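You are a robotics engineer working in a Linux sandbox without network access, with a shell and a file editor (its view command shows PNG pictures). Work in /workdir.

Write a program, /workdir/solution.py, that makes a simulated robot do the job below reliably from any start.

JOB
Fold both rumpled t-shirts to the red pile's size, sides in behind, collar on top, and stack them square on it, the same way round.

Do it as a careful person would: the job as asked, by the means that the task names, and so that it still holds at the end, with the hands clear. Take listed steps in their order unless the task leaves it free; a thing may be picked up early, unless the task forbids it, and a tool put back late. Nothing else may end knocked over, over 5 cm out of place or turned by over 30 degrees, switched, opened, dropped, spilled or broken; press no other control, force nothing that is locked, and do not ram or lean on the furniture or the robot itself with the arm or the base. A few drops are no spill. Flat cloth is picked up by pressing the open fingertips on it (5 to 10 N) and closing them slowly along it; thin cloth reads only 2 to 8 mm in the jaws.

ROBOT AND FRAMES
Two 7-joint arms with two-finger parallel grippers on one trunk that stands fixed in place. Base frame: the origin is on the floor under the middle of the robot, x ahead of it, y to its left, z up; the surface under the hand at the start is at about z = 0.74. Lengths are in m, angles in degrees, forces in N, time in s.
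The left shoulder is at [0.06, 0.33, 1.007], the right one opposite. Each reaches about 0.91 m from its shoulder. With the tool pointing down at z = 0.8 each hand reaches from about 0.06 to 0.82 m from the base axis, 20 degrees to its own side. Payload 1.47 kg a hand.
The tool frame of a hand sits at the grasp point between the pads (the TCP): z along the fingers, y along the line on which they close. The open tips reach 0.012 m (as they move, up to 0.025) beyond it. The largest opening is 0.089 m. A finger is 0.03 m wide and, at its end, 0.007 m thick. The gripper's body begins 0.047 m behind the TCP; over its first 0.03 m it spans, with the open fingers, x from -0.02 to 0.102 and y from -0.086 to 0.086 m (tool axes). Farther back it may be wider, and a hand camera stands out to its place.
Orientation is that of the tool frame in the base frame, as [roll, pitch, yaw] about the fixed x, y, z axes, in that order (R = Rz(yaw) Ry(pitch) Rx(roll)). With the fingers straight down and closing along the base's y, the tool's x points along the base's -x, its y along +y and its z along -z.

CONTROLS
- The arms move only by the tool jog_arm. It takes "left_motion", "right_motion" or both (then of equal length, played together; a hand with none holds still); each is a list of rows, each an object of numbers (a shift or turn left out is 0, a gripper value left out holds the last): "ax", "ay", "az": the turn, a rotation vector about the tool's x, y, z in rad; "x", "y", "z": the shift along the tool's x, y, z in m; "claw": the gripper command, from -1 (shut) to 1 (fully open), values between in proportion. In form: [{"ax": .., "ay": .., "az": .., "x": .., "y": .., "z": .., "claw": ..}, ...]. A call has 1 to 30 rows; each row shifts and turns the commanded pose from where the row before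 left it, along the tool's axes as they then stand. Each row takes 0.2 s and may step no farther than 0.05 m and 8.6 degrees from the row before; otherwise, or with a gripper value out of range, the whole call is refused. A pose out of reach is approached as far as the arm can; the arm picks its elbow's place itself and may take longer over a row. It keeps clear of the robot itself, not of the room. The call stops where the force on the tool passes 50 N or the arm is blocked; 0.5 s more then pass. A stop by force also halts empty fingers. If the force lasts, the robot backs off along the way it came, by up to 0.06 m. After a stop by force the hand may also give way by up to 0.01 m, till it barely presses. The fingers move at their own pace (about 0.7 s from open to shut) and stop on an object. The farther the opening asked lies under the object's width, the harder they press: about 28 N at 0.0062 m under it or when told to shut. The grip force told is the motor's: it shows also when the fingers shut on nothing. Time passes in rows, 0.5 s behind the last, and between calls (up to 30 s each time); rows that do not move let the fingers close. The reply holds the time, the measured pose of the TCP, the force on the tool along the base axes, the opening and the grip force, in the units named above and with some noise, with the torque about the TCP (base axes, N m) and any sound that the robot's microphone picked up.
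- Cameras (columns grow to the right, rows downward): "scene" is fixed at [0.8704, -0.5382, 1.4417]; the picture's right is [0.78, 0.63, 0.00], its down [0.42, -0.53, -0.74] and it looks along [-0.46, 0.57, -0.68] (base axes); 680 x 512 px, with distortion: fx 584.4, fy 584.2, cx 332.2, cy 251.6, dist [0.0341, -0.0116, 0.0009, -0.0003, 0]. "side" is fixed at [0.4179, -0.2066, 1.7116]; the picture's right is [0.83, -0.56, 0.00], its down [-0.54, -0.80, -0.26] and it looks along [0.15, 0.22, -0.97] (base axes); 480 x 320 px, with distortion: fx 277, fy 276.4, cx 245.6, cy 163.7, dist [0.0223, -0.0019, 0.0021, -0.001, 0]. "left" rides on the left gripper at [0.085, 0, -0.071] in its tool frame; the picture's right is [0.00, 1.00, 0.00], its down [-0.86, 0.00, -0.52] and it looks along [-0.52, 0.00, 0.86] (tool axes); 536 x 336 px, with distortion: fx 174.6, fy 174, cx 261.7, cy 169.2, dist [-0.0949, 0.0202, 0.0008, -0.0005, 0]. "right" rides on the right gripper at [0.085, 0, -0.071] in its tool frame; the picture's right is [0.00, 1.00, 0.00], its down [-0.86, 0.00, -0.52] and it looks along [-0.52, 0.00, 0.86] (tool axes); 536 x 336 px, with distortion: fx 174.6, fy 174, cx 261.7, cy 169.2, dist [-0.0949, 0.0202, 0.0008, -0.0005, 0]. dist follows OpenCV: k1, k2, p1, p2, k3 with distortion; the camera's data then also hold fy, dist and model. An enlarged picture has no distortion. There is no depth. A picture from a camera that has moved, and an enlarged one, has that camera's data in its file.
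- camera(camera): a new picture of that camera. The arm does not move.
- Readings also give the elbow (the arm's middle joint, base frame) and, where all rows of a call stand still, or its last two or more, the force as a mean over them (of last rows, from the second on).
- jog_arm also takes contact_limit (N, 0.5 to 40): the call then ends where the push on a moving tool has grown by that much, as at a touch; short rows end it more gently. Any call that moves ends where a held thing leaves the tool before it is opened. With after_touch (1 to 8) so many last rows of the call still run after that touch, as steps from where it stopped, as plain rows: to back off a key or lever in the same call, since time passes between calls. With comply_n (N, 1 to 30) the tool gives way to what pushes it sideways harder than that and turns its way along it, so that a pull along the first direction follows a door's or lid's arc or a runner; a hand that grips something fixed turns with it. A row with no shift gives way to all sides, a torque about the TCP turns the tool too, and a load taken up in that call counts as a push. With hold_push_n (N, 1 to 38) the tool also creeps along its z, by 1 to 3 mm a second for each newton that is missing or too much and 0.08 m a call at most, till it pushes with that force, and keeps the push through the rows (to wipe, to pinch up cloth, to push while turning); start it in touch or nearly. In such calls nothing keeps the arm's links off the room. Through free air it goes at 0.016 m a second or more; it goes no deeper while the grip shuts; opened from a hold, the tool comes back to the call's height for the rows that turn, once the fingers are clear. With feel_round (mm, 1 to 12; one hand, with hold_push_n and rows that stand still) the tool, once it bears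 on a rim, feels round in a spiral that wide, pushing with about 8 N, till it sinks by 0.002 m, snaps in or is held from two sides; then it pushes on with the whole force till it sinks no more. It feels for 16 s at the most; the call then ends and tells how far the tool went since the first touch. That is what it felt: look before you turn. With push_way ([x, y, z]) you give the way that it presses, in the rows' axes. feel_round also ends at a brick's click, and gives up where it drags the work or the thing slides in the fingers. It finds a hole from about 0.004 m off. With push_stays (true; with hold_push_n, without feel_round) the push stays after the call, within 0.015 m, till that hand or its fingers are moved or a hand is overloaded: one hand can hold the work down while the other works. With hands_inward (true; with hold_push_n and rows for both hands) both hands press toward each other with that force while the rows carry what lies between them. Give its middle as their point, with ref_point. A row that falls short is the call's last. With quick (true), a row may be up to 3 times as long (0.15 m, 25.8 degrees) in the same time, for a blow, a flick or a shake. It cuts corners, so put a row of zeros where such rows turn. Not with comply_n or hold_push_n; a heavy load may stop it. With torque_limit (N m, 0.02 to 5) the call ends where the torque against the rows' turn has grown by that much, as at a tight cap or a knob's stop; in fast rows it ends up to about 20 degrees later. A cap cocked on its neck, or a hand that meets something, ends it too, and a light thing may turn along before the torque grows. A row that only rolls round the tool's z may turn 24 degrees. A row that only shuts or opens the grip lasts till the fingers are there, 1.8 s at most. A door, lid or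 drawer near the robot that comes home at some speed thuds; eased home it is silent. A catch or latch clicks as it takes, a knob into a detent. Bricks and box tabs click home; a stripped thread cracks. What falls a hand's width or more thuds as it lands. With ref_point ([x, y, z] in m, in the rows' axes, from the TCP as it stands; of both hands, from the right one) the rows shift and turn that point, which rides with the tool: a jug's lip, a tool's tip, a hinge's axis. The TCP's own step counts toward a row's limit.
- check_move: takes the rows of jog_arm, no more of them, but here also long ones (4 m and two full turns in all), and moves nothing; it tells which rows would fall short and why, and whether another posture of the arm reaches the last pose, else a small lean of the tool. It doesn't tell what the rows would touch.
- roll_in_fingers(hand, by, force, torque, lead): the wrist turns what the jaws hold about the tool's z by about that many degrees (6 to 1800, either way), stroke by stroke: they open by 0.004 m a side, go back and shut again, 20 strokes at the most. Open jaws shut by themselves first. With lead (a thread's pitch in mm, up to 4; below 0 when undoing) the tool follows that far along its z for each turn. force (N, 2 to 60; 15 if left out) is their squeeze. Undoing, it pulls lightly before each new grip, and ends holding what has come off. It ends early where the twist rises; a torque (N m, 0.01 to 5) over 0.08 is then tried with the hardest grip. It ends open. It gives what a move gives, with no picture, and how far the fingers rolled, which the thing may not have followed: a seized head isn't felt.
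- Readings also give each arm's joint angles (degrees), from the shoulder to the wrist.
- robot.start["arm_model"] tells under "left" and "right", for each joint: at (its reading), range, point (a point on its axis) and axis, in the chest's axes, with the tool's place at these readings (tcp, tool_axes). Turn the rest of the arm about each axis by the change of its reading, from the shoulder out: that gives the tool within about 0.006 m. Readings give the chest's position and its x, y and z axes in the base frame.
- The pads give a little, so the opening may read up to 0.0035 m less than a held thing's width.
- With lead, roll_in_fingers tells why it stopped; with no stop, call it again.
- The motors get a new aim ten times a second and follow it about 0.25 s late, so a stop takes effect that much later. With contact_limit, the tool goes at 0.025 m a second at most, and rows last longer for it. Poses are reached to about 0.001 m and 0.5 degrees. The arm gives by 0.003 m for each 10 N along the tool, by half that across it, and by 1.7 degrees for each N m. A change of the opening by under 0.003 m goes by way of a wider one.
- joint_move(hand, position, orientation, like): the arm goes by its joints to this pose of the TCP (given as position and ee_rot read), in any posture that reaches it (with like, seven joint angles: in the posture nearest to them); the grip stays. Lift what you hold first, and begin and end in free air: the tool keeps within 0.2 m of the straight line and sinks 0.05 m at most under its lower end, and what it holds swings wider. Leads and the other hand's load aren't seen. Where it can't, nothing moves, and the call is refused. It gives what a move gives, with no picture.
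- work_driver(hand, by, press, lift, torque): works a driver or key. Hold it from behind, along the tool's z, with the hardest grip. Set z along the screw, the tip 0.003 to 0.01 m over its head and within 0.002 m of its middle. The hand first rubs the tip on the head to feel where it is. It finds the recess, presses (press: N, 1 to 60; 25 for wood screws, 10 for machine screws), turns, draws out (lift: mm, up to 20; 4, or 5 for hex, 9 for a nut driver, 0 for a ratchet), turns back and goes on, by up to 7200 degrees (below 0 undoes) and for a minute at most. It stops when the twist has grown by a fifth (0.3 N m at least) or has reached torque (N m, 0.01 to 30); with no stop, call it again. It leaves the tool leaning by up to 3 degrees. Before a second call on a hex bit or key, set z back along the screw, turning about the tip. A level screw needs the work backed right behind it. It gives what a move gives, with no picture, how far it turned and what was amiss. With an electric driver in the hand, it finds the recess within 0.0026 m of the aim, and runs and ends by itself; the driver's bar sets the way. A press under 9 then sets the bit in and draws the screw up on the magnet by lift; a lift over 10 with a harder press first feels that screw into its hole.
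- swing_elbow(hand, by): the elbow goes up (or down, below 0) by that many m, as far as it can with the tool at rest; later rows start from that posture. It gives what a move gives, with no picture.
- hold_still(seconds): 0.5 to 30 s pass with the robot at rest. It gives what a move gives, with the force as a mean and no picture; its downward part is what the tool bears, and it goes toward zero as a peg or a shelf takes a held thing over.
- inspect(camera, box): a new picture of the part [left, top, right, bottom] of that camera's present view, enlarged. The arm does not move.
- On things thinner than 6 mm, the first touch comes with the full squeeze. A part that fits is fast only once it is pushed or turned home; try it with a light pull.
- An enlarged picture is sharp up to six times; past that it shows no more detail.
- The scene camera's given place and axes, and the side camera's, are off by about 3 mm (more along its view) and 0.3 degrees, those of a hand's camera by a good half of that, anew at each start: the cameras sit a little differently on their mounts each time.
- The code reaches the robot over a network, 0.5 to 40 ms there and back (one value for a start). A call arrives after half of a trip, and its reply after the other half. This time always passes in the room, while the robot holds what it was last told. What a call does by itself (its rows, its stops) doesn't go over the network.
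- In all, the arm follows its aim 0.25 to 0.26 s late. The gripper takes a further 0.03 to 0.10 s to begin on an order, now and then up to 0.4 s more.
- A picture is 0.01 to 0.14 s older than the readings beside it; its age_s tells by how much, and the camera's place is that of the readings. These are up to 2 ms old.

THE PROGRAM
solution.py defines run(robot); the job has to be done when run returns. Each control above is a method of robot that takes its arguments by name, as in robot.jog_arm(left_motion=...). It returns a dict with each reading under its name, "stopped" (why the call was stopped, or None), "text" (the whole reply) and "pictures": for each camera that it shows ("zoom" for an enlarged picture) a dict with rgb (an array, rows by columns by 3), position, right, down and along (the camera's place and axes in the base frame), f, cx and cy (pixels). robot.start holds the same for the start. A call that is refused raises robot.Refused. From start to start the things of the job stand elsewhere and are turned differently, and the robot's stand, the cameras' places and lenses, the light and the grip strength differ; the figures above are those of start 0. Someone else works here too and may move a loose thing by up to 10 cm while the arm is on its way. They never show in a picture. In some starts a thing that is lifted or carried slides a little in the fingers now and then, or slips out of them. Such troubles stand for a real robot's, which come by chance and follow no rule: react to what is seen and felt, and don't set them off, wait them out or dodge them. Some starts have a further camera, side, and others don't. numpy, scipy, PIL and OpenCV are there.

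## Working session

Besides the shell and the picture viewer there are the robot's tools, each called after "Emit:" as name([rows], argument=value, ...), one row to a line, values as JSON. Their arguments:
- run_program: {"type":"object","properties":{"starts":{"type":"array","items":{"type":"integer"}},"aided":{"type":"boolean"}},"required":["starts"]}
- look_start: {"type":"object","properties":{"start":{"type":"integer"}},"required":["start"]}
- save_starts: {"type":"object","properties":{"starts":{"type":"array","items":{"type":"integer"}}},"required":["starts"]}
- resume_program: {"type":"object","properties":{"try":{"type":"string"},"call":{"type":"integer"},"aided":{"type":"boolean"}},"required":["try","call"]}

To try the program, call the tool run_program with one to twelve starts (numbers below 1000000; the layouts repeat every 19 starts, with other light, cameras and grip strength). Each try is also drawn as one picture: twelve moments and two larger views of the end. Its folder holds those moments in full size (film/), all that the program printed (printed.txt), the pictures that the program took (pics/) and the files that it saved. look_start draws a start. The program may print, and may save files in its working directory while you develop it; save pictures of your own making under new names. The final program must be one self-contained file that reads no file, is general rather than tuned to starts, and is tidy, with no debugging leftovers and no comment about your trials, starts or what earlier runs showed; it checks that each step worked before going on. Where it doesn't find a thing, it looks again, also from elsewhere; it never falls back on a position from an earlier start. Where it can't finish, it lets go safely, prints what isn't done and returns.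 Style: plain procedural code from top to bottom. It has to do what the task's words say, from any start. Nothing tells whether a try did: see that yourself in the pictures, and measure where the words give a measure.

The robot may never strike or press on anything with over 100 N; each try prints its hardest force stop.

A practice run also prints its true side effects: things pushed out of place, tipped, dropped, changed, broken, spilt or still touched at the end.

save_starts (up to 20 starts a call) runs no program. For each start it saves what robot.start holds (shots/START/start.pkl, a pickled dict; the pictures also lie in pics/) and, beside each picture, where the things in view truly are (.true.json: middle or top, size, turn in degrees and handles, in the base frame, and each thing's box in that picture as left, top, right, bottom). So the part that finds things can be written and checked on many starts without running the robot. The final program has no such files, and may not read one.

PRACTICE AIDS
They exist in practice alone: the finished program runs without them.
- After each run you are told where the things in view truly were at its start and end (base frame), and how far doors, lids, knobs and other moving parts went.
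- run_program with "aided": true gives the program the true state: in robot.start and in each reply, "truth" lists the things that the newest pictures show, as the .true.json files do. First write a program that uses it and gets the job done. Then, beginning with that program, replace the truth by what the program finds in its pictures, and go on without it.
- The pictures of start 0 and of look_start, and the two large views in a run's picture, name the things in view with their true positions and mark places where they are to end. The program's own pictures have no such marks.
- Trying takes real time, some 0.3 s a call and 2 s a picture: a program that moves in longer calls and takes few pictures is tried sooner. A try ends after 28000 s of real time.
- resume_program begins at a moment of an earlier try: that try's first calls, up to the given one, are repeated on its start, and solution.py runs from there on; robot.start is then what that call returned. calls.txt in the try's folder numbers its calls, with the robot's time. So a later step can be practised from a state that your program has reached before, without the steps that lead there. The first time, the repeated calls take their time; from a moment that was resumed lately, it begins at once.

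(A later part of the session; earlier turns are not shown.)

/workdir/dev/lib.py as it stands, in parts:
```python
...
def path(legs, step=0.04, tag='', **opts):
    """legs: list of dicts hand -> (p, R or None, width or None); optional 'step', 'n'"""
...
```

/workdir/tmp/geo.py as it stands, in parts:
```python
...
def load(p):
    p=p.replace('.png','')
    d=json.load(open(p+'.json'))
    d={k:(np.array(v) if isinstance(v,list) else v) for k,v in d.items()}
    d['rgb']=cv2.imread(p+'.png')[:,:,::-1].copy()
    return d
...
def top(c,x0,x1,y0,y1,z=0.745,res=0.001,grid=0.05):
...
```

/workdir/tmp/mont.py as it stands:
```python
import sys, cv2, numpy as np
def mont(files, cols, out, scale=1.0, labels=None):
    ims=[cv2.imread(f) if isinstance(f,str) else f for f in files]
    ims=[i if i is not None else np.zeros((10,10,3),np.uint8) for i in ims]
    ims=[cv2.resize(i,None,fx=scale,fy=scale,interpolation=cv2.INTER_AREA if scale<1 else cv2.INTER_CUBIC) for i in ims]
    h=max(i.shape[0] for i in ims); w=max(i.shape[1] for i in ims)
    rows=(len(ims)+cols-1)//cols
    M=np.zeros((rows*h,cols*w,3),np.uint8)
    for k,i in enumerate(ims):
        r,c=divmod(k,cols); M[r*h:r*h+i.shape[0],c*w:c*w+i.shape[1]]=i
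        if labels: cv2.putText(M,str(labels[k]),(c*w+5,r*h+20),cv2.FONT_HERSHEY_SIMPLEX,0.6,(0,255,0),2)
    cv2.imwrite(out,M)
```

Emit:
run_program(starts=[4,23,61,80])

```text
start 4: the program ran to its end; ended at 63 s after 30 calls; force stops 0; side effects: none; picture: runs/008_start4/film.png
truly, at the start (base frame, m): yellow t-shirt middle [0.532, 0.259, 0.753]; cream t-shirt middle [0.557, -0.258, 0.751]; sample basket middle [0.547, 0.279, 0.765], turned -85.0 degrees
truly, at the end (base frame, m): yellow t-shirt middle [0.532, 0.259, 0.753]; cream t-shirt middle [0.582, -0.147, 0.749]; sample basket middle [0.547, 0.279, 0.765], turned -85.0 degrees
7] rot=[179.9, 0.0, 60.2] F=[0.1, 0.1, 0.1] w=0.0888 g=0 q=[6, 2, -9, 106, 0, 71, -63]
joint_move right t=48.3 real=3.8
    l p=[0.5805, 0.2796, 1.05] rot=[179.9, 0.3, 45.1] F=[-0.3, -0.3, 0.3] w=0.0883 g=0 q=[7, 9, -1, 93, 0, 79, 50]
    r p=[0.4996, -0.1697, 1.2199] rot=[179.8, -14.1, -0.1] F=[-0.8, 0.7, -0.3] w=0.0888 g=0 q=[17, -7, 6, 87, -5, 87, 22]
cuff [ 0.3655 -0.077 ] hem [ 0.454  -0.3755] far 0.6819999999999999
joint_move right t=50.6 real=2.9
    l p=[0.5806, 0.2795, 1.0501] rot=[179.9, 0.3, 45.1] F=[-0.2, 0.0, -0.9] w=0.0883 g=0 q=[7, 9, -1, 93, 0, 79, 50]
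    r p=[0.4634, -0.3556, 0.9002] rot=[180.0, 0.1, -90.4] F=[-0.1, 0.4, -1.1] w=0.0888 g=0 q=[-7, -7, 3, 137, 1, 51, 86]
joint_move left t=53.1 real=3.6
    l p=[0.378, -0.0889, 0.9] rot=[179.9, 0.1, 90.2] F=[-0.5, 0.4, -0.2] w=0.0883 g=0 q=[59, 14, -7, 110, 2, 55, 142]
    r p=[0.4637, -0.3556, 0.9006] rot=[180.0, 0.1, -90.2] F=[0.1, 0.5, 0.2] w=0.0888 g=0 q=[-7, -7, 3, 137, 1, 51, 86]
jog_arm press rows=6 t=54.8 real=12.4
    l p=[0.3782, -0.0901, 0.767] rot=[179.8, 0.1, 90.0] F=[-0.5, 1.6, 5.1] w=0.0302 g=1 q=[58, 28, -5, 116, 4, 37, 140]
    r p=[0.4651, -0.3552, 0.7666] rot=[-179.6, -0.3, -89.9] F=[0.0, -0.6, 5.8] w=0.0299 g=0 q=[-6, 11, 3, 143, -2, 26, 88]
jog_arm shut rows=1 t=56.1 real=29.3
    l p=[0.3777, -0.0891, 0.7671] rot=[179.9, 0.0, 89.7] F=[0.4, -0.3, 2.9] w=0.0037 g=8 q=[58, 28, -5, 116, 4, 37, 140]
    r p=[0.464, -0.3556, 0.7669] rot=[-179.8, -0.3, -89.9] F=[-0.2, 0.1, 4.8] w=0.0030 g=24 q=[-7, 11, 3, 143, -2, 26, 88]
jog_arm  rows=22 t=59.2 real=65.5
    l p=[0.618, -0.0827, 0.7837] rot=[-164.7, 9.9, 91.4] F=[0.6, -0.3, -0.2] w=0.0249 g=0 q=[31, 78, 0, 22, 16, 88, 119]
    r p=[0.5544, -0.3553, 0.7881] rot=[159.7, 0.1, -90.0] F=[0.2, 0.0, 0.4] w=0.0250 g=0 q=[-5, 34, 2, 99, -2, 67, 89]
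    ! left hand out of reach, approached as far as the arm can: row 12 (row 12: the arm is stretched; short by 0.024 m and 0.0 degrees)
joint_move left t=61.3 real=15.8
    l p=[0.58, 0.2803, 1.0508] rot=[-180.0, 0.0, 45.1] F=[-0.2, 0.6, -0.4] w=0.0249 g=0 q=[7, 9, -2, 93, 0, 79, 50]
    r p=[0.5543, -0.3552, 0.7882] rot=[159.8, 0.1, -90.0] F=[0.1, 0.3, 0.2] w=0.0250 g=0 q=[-5, 34, 2, 99, -2, 67, 89]
joint_move right t=63.3 real=4.2
    l p=[0.5805, 0.2794, 1.0498] rot=[180.0, 0.1, 44.9] F=[-0.6, -0.3, -0.3] w=0.0249 g=0 q=[8, 9, -2, 93, 0, 79, 50]
    r p=[0.4996, -0.1695, 1.2207] rot=[-179.8, -14.0, -0.1] F=[0.4, 0.0, 0.8] w=0.0250 g=0 q=[16, -7, 6, 87, -4, 87, 22]
end 1797897188.6410372

start 23: the program ran to its end; ended at 61 s after 26 calls; force stops 0; side effects: none; picture: runs/008_start23/film.png
truly, at the start (base frame, m): yellow t-shirt middle [0.532, 0.259, 0.753]; cream t-shirt middle [0.557, -0.258, 0.751]; sample basket middle [0.547, 0.279, 0.765], turned -85.0 degrees
truly, at the end (base frame, m): yellow t-shirt middle [0.532, 0.259, 0.753]; cream t-shirt middle [0.581, -0.146, 0.749]; sample basket middle [0.547, 0.279, 0.765], turned -85.0 degrees
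126] rot=[179.9, 0.1, 60.1] F=[0.4, 0.7, -0.3] w=0.0885 g=0 q=[6, 2, -9, 106, 0, 71, -63]
joint_move right t=39.3 real=3.5
    l p=[0.5802, 0.2799, 1.0495] rot=[-179.9, -0.1, 45.1] F=[0.1, -0.9, 0.5] w=0.0888 g=0 q=[7, 9, -1, 93, 0, 78, 50]
    r p=[0.4999, -0.1693, 1.2194] rot=[-179.9, -14.2, 0.1] F=[0.0, 0.1, 0.4] w=0.0885 g=0 q=[17, -7, 6, 87, -4, 87, 22]
cuff [ 0.3535 -0.0725] hem [ 0.457  -0.3695] far 0.6775
joint_move right t=42.4 real=3.9
    l p=[0.5802, 0.2799, 1.0495] rot=[-179.9, -0.1, 45.1] F=[0.9, 0.2, 1.1] w=0.0888 g=0 q=[7, 9, -1, 93, 0, 78, 50]
    r p=[0.4672, -0.3488, 0.9] rot=[-179.9, 0.1, -89.8] F=[-0.5, 0.0, 0.0] w=0.0885 g=0 q=[1, -7, -4, 136, 0, 51, 87]
joint_move left t=44.9 real=4.2
    l p=[0.3651, -0.0842, 0.8995] rot=[180.0, -0.1, 89.7] F=[0.6, 0.5, -0.6] w=0.0888 g=0 q=[59, 13, -6, 113, 2, 55, 142]
    r p=[0.4671, -0.3489, 0.8999] rot=[-179.9, 0.1, -89.8] F=[-0.1, 0.2, 0.6] w=0.0885 g=0 q=[1, -7, -4, 136, 0, 51, 87]
jog_arm press rows=6 t=46.7 real=15.5
    l p=[0.3663, -0.0858, 0.767] rot=[179.6, 0.1, 90.1] F=[-0.9, 0.1, 3.6] w=0.0294 g=0 q=[58, 26, -5, 118, 3, 35, 142]
    r p=[0.4678, -0.3498, 0.7673] rot=[180.0, -0.2, -90.3] F=[-1.1, -0.6, 3.3] w=0.0304 g=0 q=[-6, 11, 3, 142, -2, 27, 89]
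jog_arm shut rows=2 t=53.0 real=115.0
    l p=[0.3659, -0.0851, 0.767] rot=[179.7, 0.1, 90.3] F=[1.4, 0.2, 4.6] w=0.0025 g=19 q=[58, 26, -5, 118, 3, 35, 142]
    r p=[0.4681, -0.3499, 0.7675] rot=[-180.0, 0.1, -90.3] F=[1.0, 0.2, 3.4] w=0.0038 g=3 q=[-6, 11, 3, 142, -1, 27, 88]
jog_arm  rows=24 t=56.9 real=66.2
    l p=[0.6197, -0.0778, 0.7833] rot=[-164.6, 9.8, 91.4] F=[0.2, 0.5, 0.1] w=0.0254 g=0 q=[30, 80, 1, 20, 15, 89, 119]
    r p=[0.5236, -0.3501, 0.7747] rot=[160.0, -0.4, -89.8] F=[-0.5, 1.0, -0.6] w=0.0244 g=0 q=[-4, 30, 2, 108, -2, 62, 90]
    ! left hand out of reach, approached as far as the arm can: row 13 (row 13: the arm is stretched; short by 0.004 m and 0.0 degrees)
joint_move left t=59.3 real=28.1
    l p=[0.5798, 0.2801, 1.0501] rot=[179.9, 0.2, 45.1] F=[-0.3, 0.2, -0.4] w=0.0254 g=0 q=[8, 8, -2, 93, 0, 79, 50]
    r p=[0.5236, -0.3498, 0.7746] rot=[160.0, -0.4, -89.8] F=[-0.4, 0.3, 0.2] w=0.0244 g=0 q=[-4, 30, 2, 108, -2, 62, 90]
joint_move right t=61.3 real=17.3
    l p=[0.5799, 0.2796, 1.0504] rot=[179.9, 0.2, 45.1] F=[-0.8, -0.3, 0.2] w=0.0254 g=0 q=[8, 9, -2, 93, 0, 79, 50]
    r p=[0.4994, -0.1703, 1.2194] rot=[-180.0, -14.1, -0.1] F=[-0.5, 0.6, 0.1] w=0.0244 g=0 q=[20, -7, 3, 87, -5, 87, 22]
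end 1797897351.379035

start 61: the program crashed; ended at 49 s after 23 calls; force stops 0; side effects: sample cream is still touched; picture: runs/008_start61/film.png
truly, at the start (base frame, m): yellow t-shirt middle [0.532, 0.259, 0.753]; cream t-shirt middle [0.557, -0.258, 0.751]; sample basket middle [0.547, 0.279, 0.765], turned -85.0 degrees
truly, at the end (base frame, m): yellow t-shirt middle [0.532, 0.259, 0.753]; cream t-shirt middle [0.582, -0.151, 0.75]; folded red t-shirt middle [0.516, -0.575, 0.771], turned -89.0 degrees; folded red t-shirt middle [0.515, -0.583, 0.75], turned -91.0 degrees; sample basket middle [0.547, 0.279, 0.765], turned -85.0 degrees
ove right t=40.7 real=1.9
    l p=[0.5803, 0.28, 1.0501] rot=[180.0, 0.1, 44.8] F=[0.2, 0.0, 0.2] w=0.0887 g=0 q=[6, 9, 0, 93, 0, 79, 50]
    r p=[0.472, -0.3586, 0.8997] rot=[-179.9, 0.0, -90.1] F=[-1.4, 0.1, -0.3] w=0.0888 g=0 q=[1, -6, -5, 135, -1, 51, 87]
joint_move left t=43.1 real=2.6
    l p=[0.3665, -0.0965, 0.8998] rot=[-179.9, -0.2, 90.2] F=[0.8, -0.2, -1.3] w=0.0887 g=0 q=[77, 16, -24, 110, 8, 56, 139]
    r p=[0.4719, -0.3584, 0.8995] rot=[-180.0, -0.1, -89.9] F=[-0.1, -0.3, 0.1] w=0.0888 g=0 q=[1, -6, -5, 135, -1, 51, 87]
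jog_arm press rows=6 t=44.9 real=8.9
    l p=[0.3688, -0.0978, 0.767] rot=[179.6, 0.4, 89.7] F=[-0.2, 1.0, 5.2] w=0.0299 g=1 q=[73, 29, -19, 115, 15, 37, 133]
    r p=[0.4735, -0.3591, 0.7674] rot=[-179.8, -0.1, -89.9] F=[-0.9, -0.2, 6.1] w=0.0300 g=0 q=[-4, 12, 0, 141, 0, 27, 86]
jog_arm shut rows=1 t=46.1 real=23.0
    l p=[0.3684, -0.0972, 0.767] rot=[179.5, 0.6, 90.1] F=[2.2, -0.6, 6.1] w=0.0039 g=8 q=[73, 29, -19, 116, 16, 37, 134]
    r p=[0.4723, -0.3582, 0.7671] rot=[-179.4, -0.1, -89.9] F=[0.4, 0.0, 8.8] w=0.0038 g=6 q=[-4, 12, 0, 141, 0, 26, 86]
jog_arm  rows=24 t=48.9 real=59.1
    l p=[0.6093, -0.0911, 0.7895] rot=[-164.5, 9.4, 91.2] F=[-0.3, 0.5, -0.7] w=0.0037 g=7 q=[34, 80, -11, 19, 27, 91, 119]
    r p=[0.5407, -0.3585, 0.7713] rot=[159.5, 0.2, -90.2] F=[-0.3, 0.5, 2.2] w=0.0016 g=28 q=[-3, 33, 0, 103, -1, 64, 88]
    ! left hand out of reach, approached as far as the arm can: row 11 (row 11: the arm is stretched; short by 0.015 m and 0.0 degrees)
Traceback (most recent call last):
  File "solution.py", line 212, in run
    fly('left', [0.58, 0.28, 1.05], 45)
    ~~~^^^^^^^^^^^^^^^^^^^^^^^^^^^^^^^^
  File "solution.py", line 100, in fly
    return jmove(h, p, tool(yaw, lean), seed(h, p, yaw))
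  File "solution.py", line 77, in jmove
    return call('joint_move', h, hand=h, position=[float(v) for v in p], orientation=[float(v) for v in Rot.from_matrix(R).as_euler('xyz', degrees=True)], **kw)
  File "solution.py", line 31, in call
    r = getattr(ROBOT, name)(**kw)
Refused: it found no way there; nothing moved

start 80: the program ran to its end; ended at 58 s after 26 calls; force stops 0; side effects: none; picture: runs/008_start80/film.png
truly, at the start (base frame, m): yellow t-shirt middle [0.532, 0.259, 0.753]; cream t-shirt middle [0.557, -0.258, 0.751]; sample basket middle [0.547, 0.279, 0.765], turned -85.0 degrees
truly, at the end (base frame, m): yellow t-shirt middle [0.532, 0.259, 0.753]; cream t-shirt middle [0.584, -0.147, 0.749]; sample basket middle [0.547, 0.279, 0.765], turned -85.0 degrees
1.0149] rot=[-180.0, -0.3, 60.1] F=[0.2, 0.5, 0.4] w=0.0888 g=0 q=[4, 2, -7, 106, 1, 71, -64]
joint_move right t=41.5 real=3.0
    l p=[0.5802, 0.2797, 1.0495] rot=[180.0, 0.0, 45.0] F=[0.3, 0.0, -0.7] w=0.0887 g=0 q=[6, 9, -1, 93, 0, 78, 50]
    r p=[0.4999, -0.1699, 1.2195] rot=[-179.9, -14.1, 0.0] F=[0.6, 0.4, 0.5] w=0.0888 g=0 q=[23, -7, 0, 87, -5, 87, 22]
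cuff [ 0.3685 -0.086 ] hem [ 0.4465 -0.3755] far 0.67975
joint_move right t=43.8 real=2.6
    l p=[0.5803, 0.2795, 1.0495] rot=[180.0, 0.0, 45.0] F=[0.9, 0.3, -0.6] w=0.0887 g=0 q=[6, 9, -1, 93, 0, 78, 50]
    r p=[0.4566, -0.3557, 0.8996] rot=[180.0, 0.3, -90.3] F=[-0.4, -0.1, 0.4] w=0.0888 g=0 q=[-9, -9, 5, 138, 1, 50, 86]
joint_move left t=47.1 real=4.0
    l p=[0.3807, -0.0983, 0.8995] rot=[179.8, 0.0, 90.1] F=[0.5, -0.4, 0.2] w=0.0887 g=0 q=[61, 16, -8, 108, 3, 56, 141]
    r p=[0.4569, -0.3554, 0.9] rot=[180.0, 0.2, -90.2] F=[0.7, 0.3, -0.1] w=0.0888 g=0 q=[-9, -9, 5, 138, 1, 50, 86]
jog_arm press rows=6 t=48.9 real=15.3
    l p=[0.3815, -0.0982, 0.7682] rot=[180.0, 0.1, 89.9] F=[-0.4, 0.1, 5.9] w=0.0300 g=0 q=[60, 29, -7, 113, 6, 38, 139]
    r p=[0.4574, -0.3572, 0.7668] rot=[-179.4, -0.2, -89.7] F=[0.0, -1.4, 5.7] w=0.0300 g=0 q=[-8, 10, 4, 145, -2, 25, 87]
jog_arm shut rows=2 t=49.9 real=16.5
    l p=[0.3815, -0.0999, 0.768] rot=[179.6, 0.3, 90.0] F=[1.7, 0.6, 9.6] w=0.0036 g=13 q=[60, 29, -7, 113, 5, 37, 140]
    r p=[0.4582, -0.3551, 0.767] rot=[-179.6, -0.2, -89.8] F=[0.8, -0.4, 7.4] w=0.0041 g=14 q=[-8, 10, 4, 144, -2, 26, 88]
jog_arm  rows=22 t=53.0 real=89.0
    l p=[0.61, -0.0909, 0.7798] rot=[-164.3, 9.4, 91.5] F=[-0.5, 0.5, 0.2] w=0.0250 g=0 q=[32, 78, -2, 24, 18, 87, 120]
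    r p=[0.5754, -0.3545, 0.7853] rot=[159.5, 0.1, -89.9] F=[-0.3, 0.1, -0.2] w=0.0250 g=0 q=[-5, 38, 3, 93, -3, 70, 89]
    ! left hand out of reach, approached as far as the arm can: row 12 (row 12: the arm is stretched; short by 0.023 m and 0.0 degrees)
joint_move left t=55.8 real=32.4
    l p=[0.5803, 0.2789, 1.0496] rot=[-180.0, 0.1, 44.9] F=[-0.1, -1.0, 0.9] w=0.0250 g=0 q=[8, 9, -3, 93, 0, 78, 50]
    r p=[0.5754, -0.3547, 0.7854] rot=[159.5, 0.1, -89.9] F=[-0.3, 0.4, -0.3] w=0.0250 g=0 q=[-5, 38, 3, 93, -3, 70, 89]
joint_move right t=57.9 real=7.4
    l p=[0.5803, 0.2788, 1.0495] rot=[-180.0, 0.1, 44.9] F=[-0.3, 0.1, -0.1] w=0.0250 g=0 q=[8, 9, -3, 93, 0, 78, 50]
    r p=[0.4994, -0.1698, 1.2204] rot=[180.0, -14.1, 0.0] F=[-1.0, -0.3, 0.0] w=0.0250 g=0 q=[16, -7, 6, 87, -4, 87, 22]
end 1797897218.3894737
```

```bash
cd /workdir; for r in 4 23 61 80; do grep -hE "variant|^end|^jog|!" runs/008_start$r/printed.txt | sed 's/jog_arm//' | cut -c1-90 | tr '\n' ';'; echo; echo; done; cat > tmp/tops.py <<'E'
import sys,glob,os; sys.path.insert(0,'/workdir/tmp')
from geo import *
runs=sorted(glob.glob('/workdir/runs/%s*'%sys.argv[1]),key=lambda s:int(s.split('start')[-1]))
box=eval(sys.argv[2]) if len(sys.argv)>2 else (0.3,0.8,-0.42,0.1)
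res=float(sys.argv[3]) if len(sys.argv)>3 else 0.0011
cols=int(sys.argv[4]) if len(sys.argv)>4 else 4
lo=int(sys.argv[5]) if len(sys.argv)>5 else 0
z=float(sys.argv[6]) if len(sys.argv)>6 else 0.747
ims=[];lab=[]
for r in runs:
    for f in sorted(glob.glob(r+'/pics/*zoom.png')):
        if int(os.path.basename(f).split('_')[0])<lo: continue
        ims.append(top(load(f),*box,z,res)); lab.append(r.split('start')[-1]+' '+os.path.basename(f)[:3])
mont(ims,cols,'/workdir/tmp/a.png',1,lab)
E
python3 tmp/tops.py 008; python3 -c "
import sys,glob; sys.path.insert(0,'tmp')
from mont import mont
fs=[f for f in sorted(glob.glob('runs/008_start4/pics/*.png')) if 'zoom' not in f and '000' not in f]
mont(fs,3,'tmp/b.png',0.7,[f[-14:] for f in fs])"
```

```text
variant 1 1797896622.9222791;  rows=7 t=16.5 real=4.9; press rows=5 t=18.0 real=15.7; shut rows=1 t=19.7 real=32.9;  rows=6 t=22.2 real=41.5; press rows=4 t=23.5 real=14.7; shut rows=1 t=29.0 real=80.8;  rows=18 t=34.0 real=95.6;  rows=16 t=38.5 real=58.2;  rows=22 t=44.4 real=47.2; press rows=6 t=54.8 real=12.4; shut rows=1 t=56.1 real=29.3;  rows=22 t=59.2 real=65.5;    ! left hand out of reach, approached as far as the arm can: row 12 (row 12: the arm is;end 1797897188.6410372;

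variant 2 1797896620.566127;  rows=7 t=10.9 real=4.0; press rows=5 t=12.4 real=21.7; shut rows=2 t=14.6 real=37.9;  rows=6 t=17.1 real=41.3; press rows=4 t=18.4 real=15.1; shut rows=2 t=20.2 real=24.1;  rows=18 t=25.1 real=137.9;  rows=16 t=29.6 real=90.6;  rows=22 t=35.3 real=80.6; press rows=6 t=46.7 real=15.5; shut rows=2 t=53.0 real=115.0;  rows=24 t=56.9 real=66.2;    ! left hand out of reach, approached as far as the arm can: row 13 (row 13: the arm is;end 1797897351.379035;

variant 3 1797896623.609434;  rows=7 t=11.0 real=3.7; press rows=5 t=12.5 real=18.5; shut rows=1 t=13.7 real=27.1;  rows=6 t=16.2 real=43.9; press rows=4 t=17.5 real=17.5; shut rows=1 t=18.7 real=16.5;  rows=18 t=23.6 real=114.4;  rows=16 t=28.2 real=62.8;  rows=22 t=33.9 real=47.2; press rows=6 t=44.9 real=8.9; shut rows=1 t=46.1 real=23.0;  rows=24 t=48.9 real=59.1;    ! left hand out of reach, approached as far as the arm can: row 11 (row 11: the arm is;

variant 4 1797896623.6740766;  rows=7 t=10.9 real=4.1; press rows=5 t=12.5 real=21.2; shut rows=2 t=14.3 real=32.8;  rows=6 t=16.0 real=34.0; press rows=4 t=17.4 real=16.3; shut rows=2 t=23.7 real=100.8;  rows=18 t=27.8 real=94.9;  rows=16 t=31.8 real=51.5;  rows=22 t=37.6 real=43.3; press rows=6 t=48.9 real=15.3; shut rows=2 t=49.9 real=16.5;  rows=22 t=53.0 real=89.0;    ! left hand out of reach, approached as far as the arm can: row 12 (row 12: the arm is;end 1797897218.3894737;
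```

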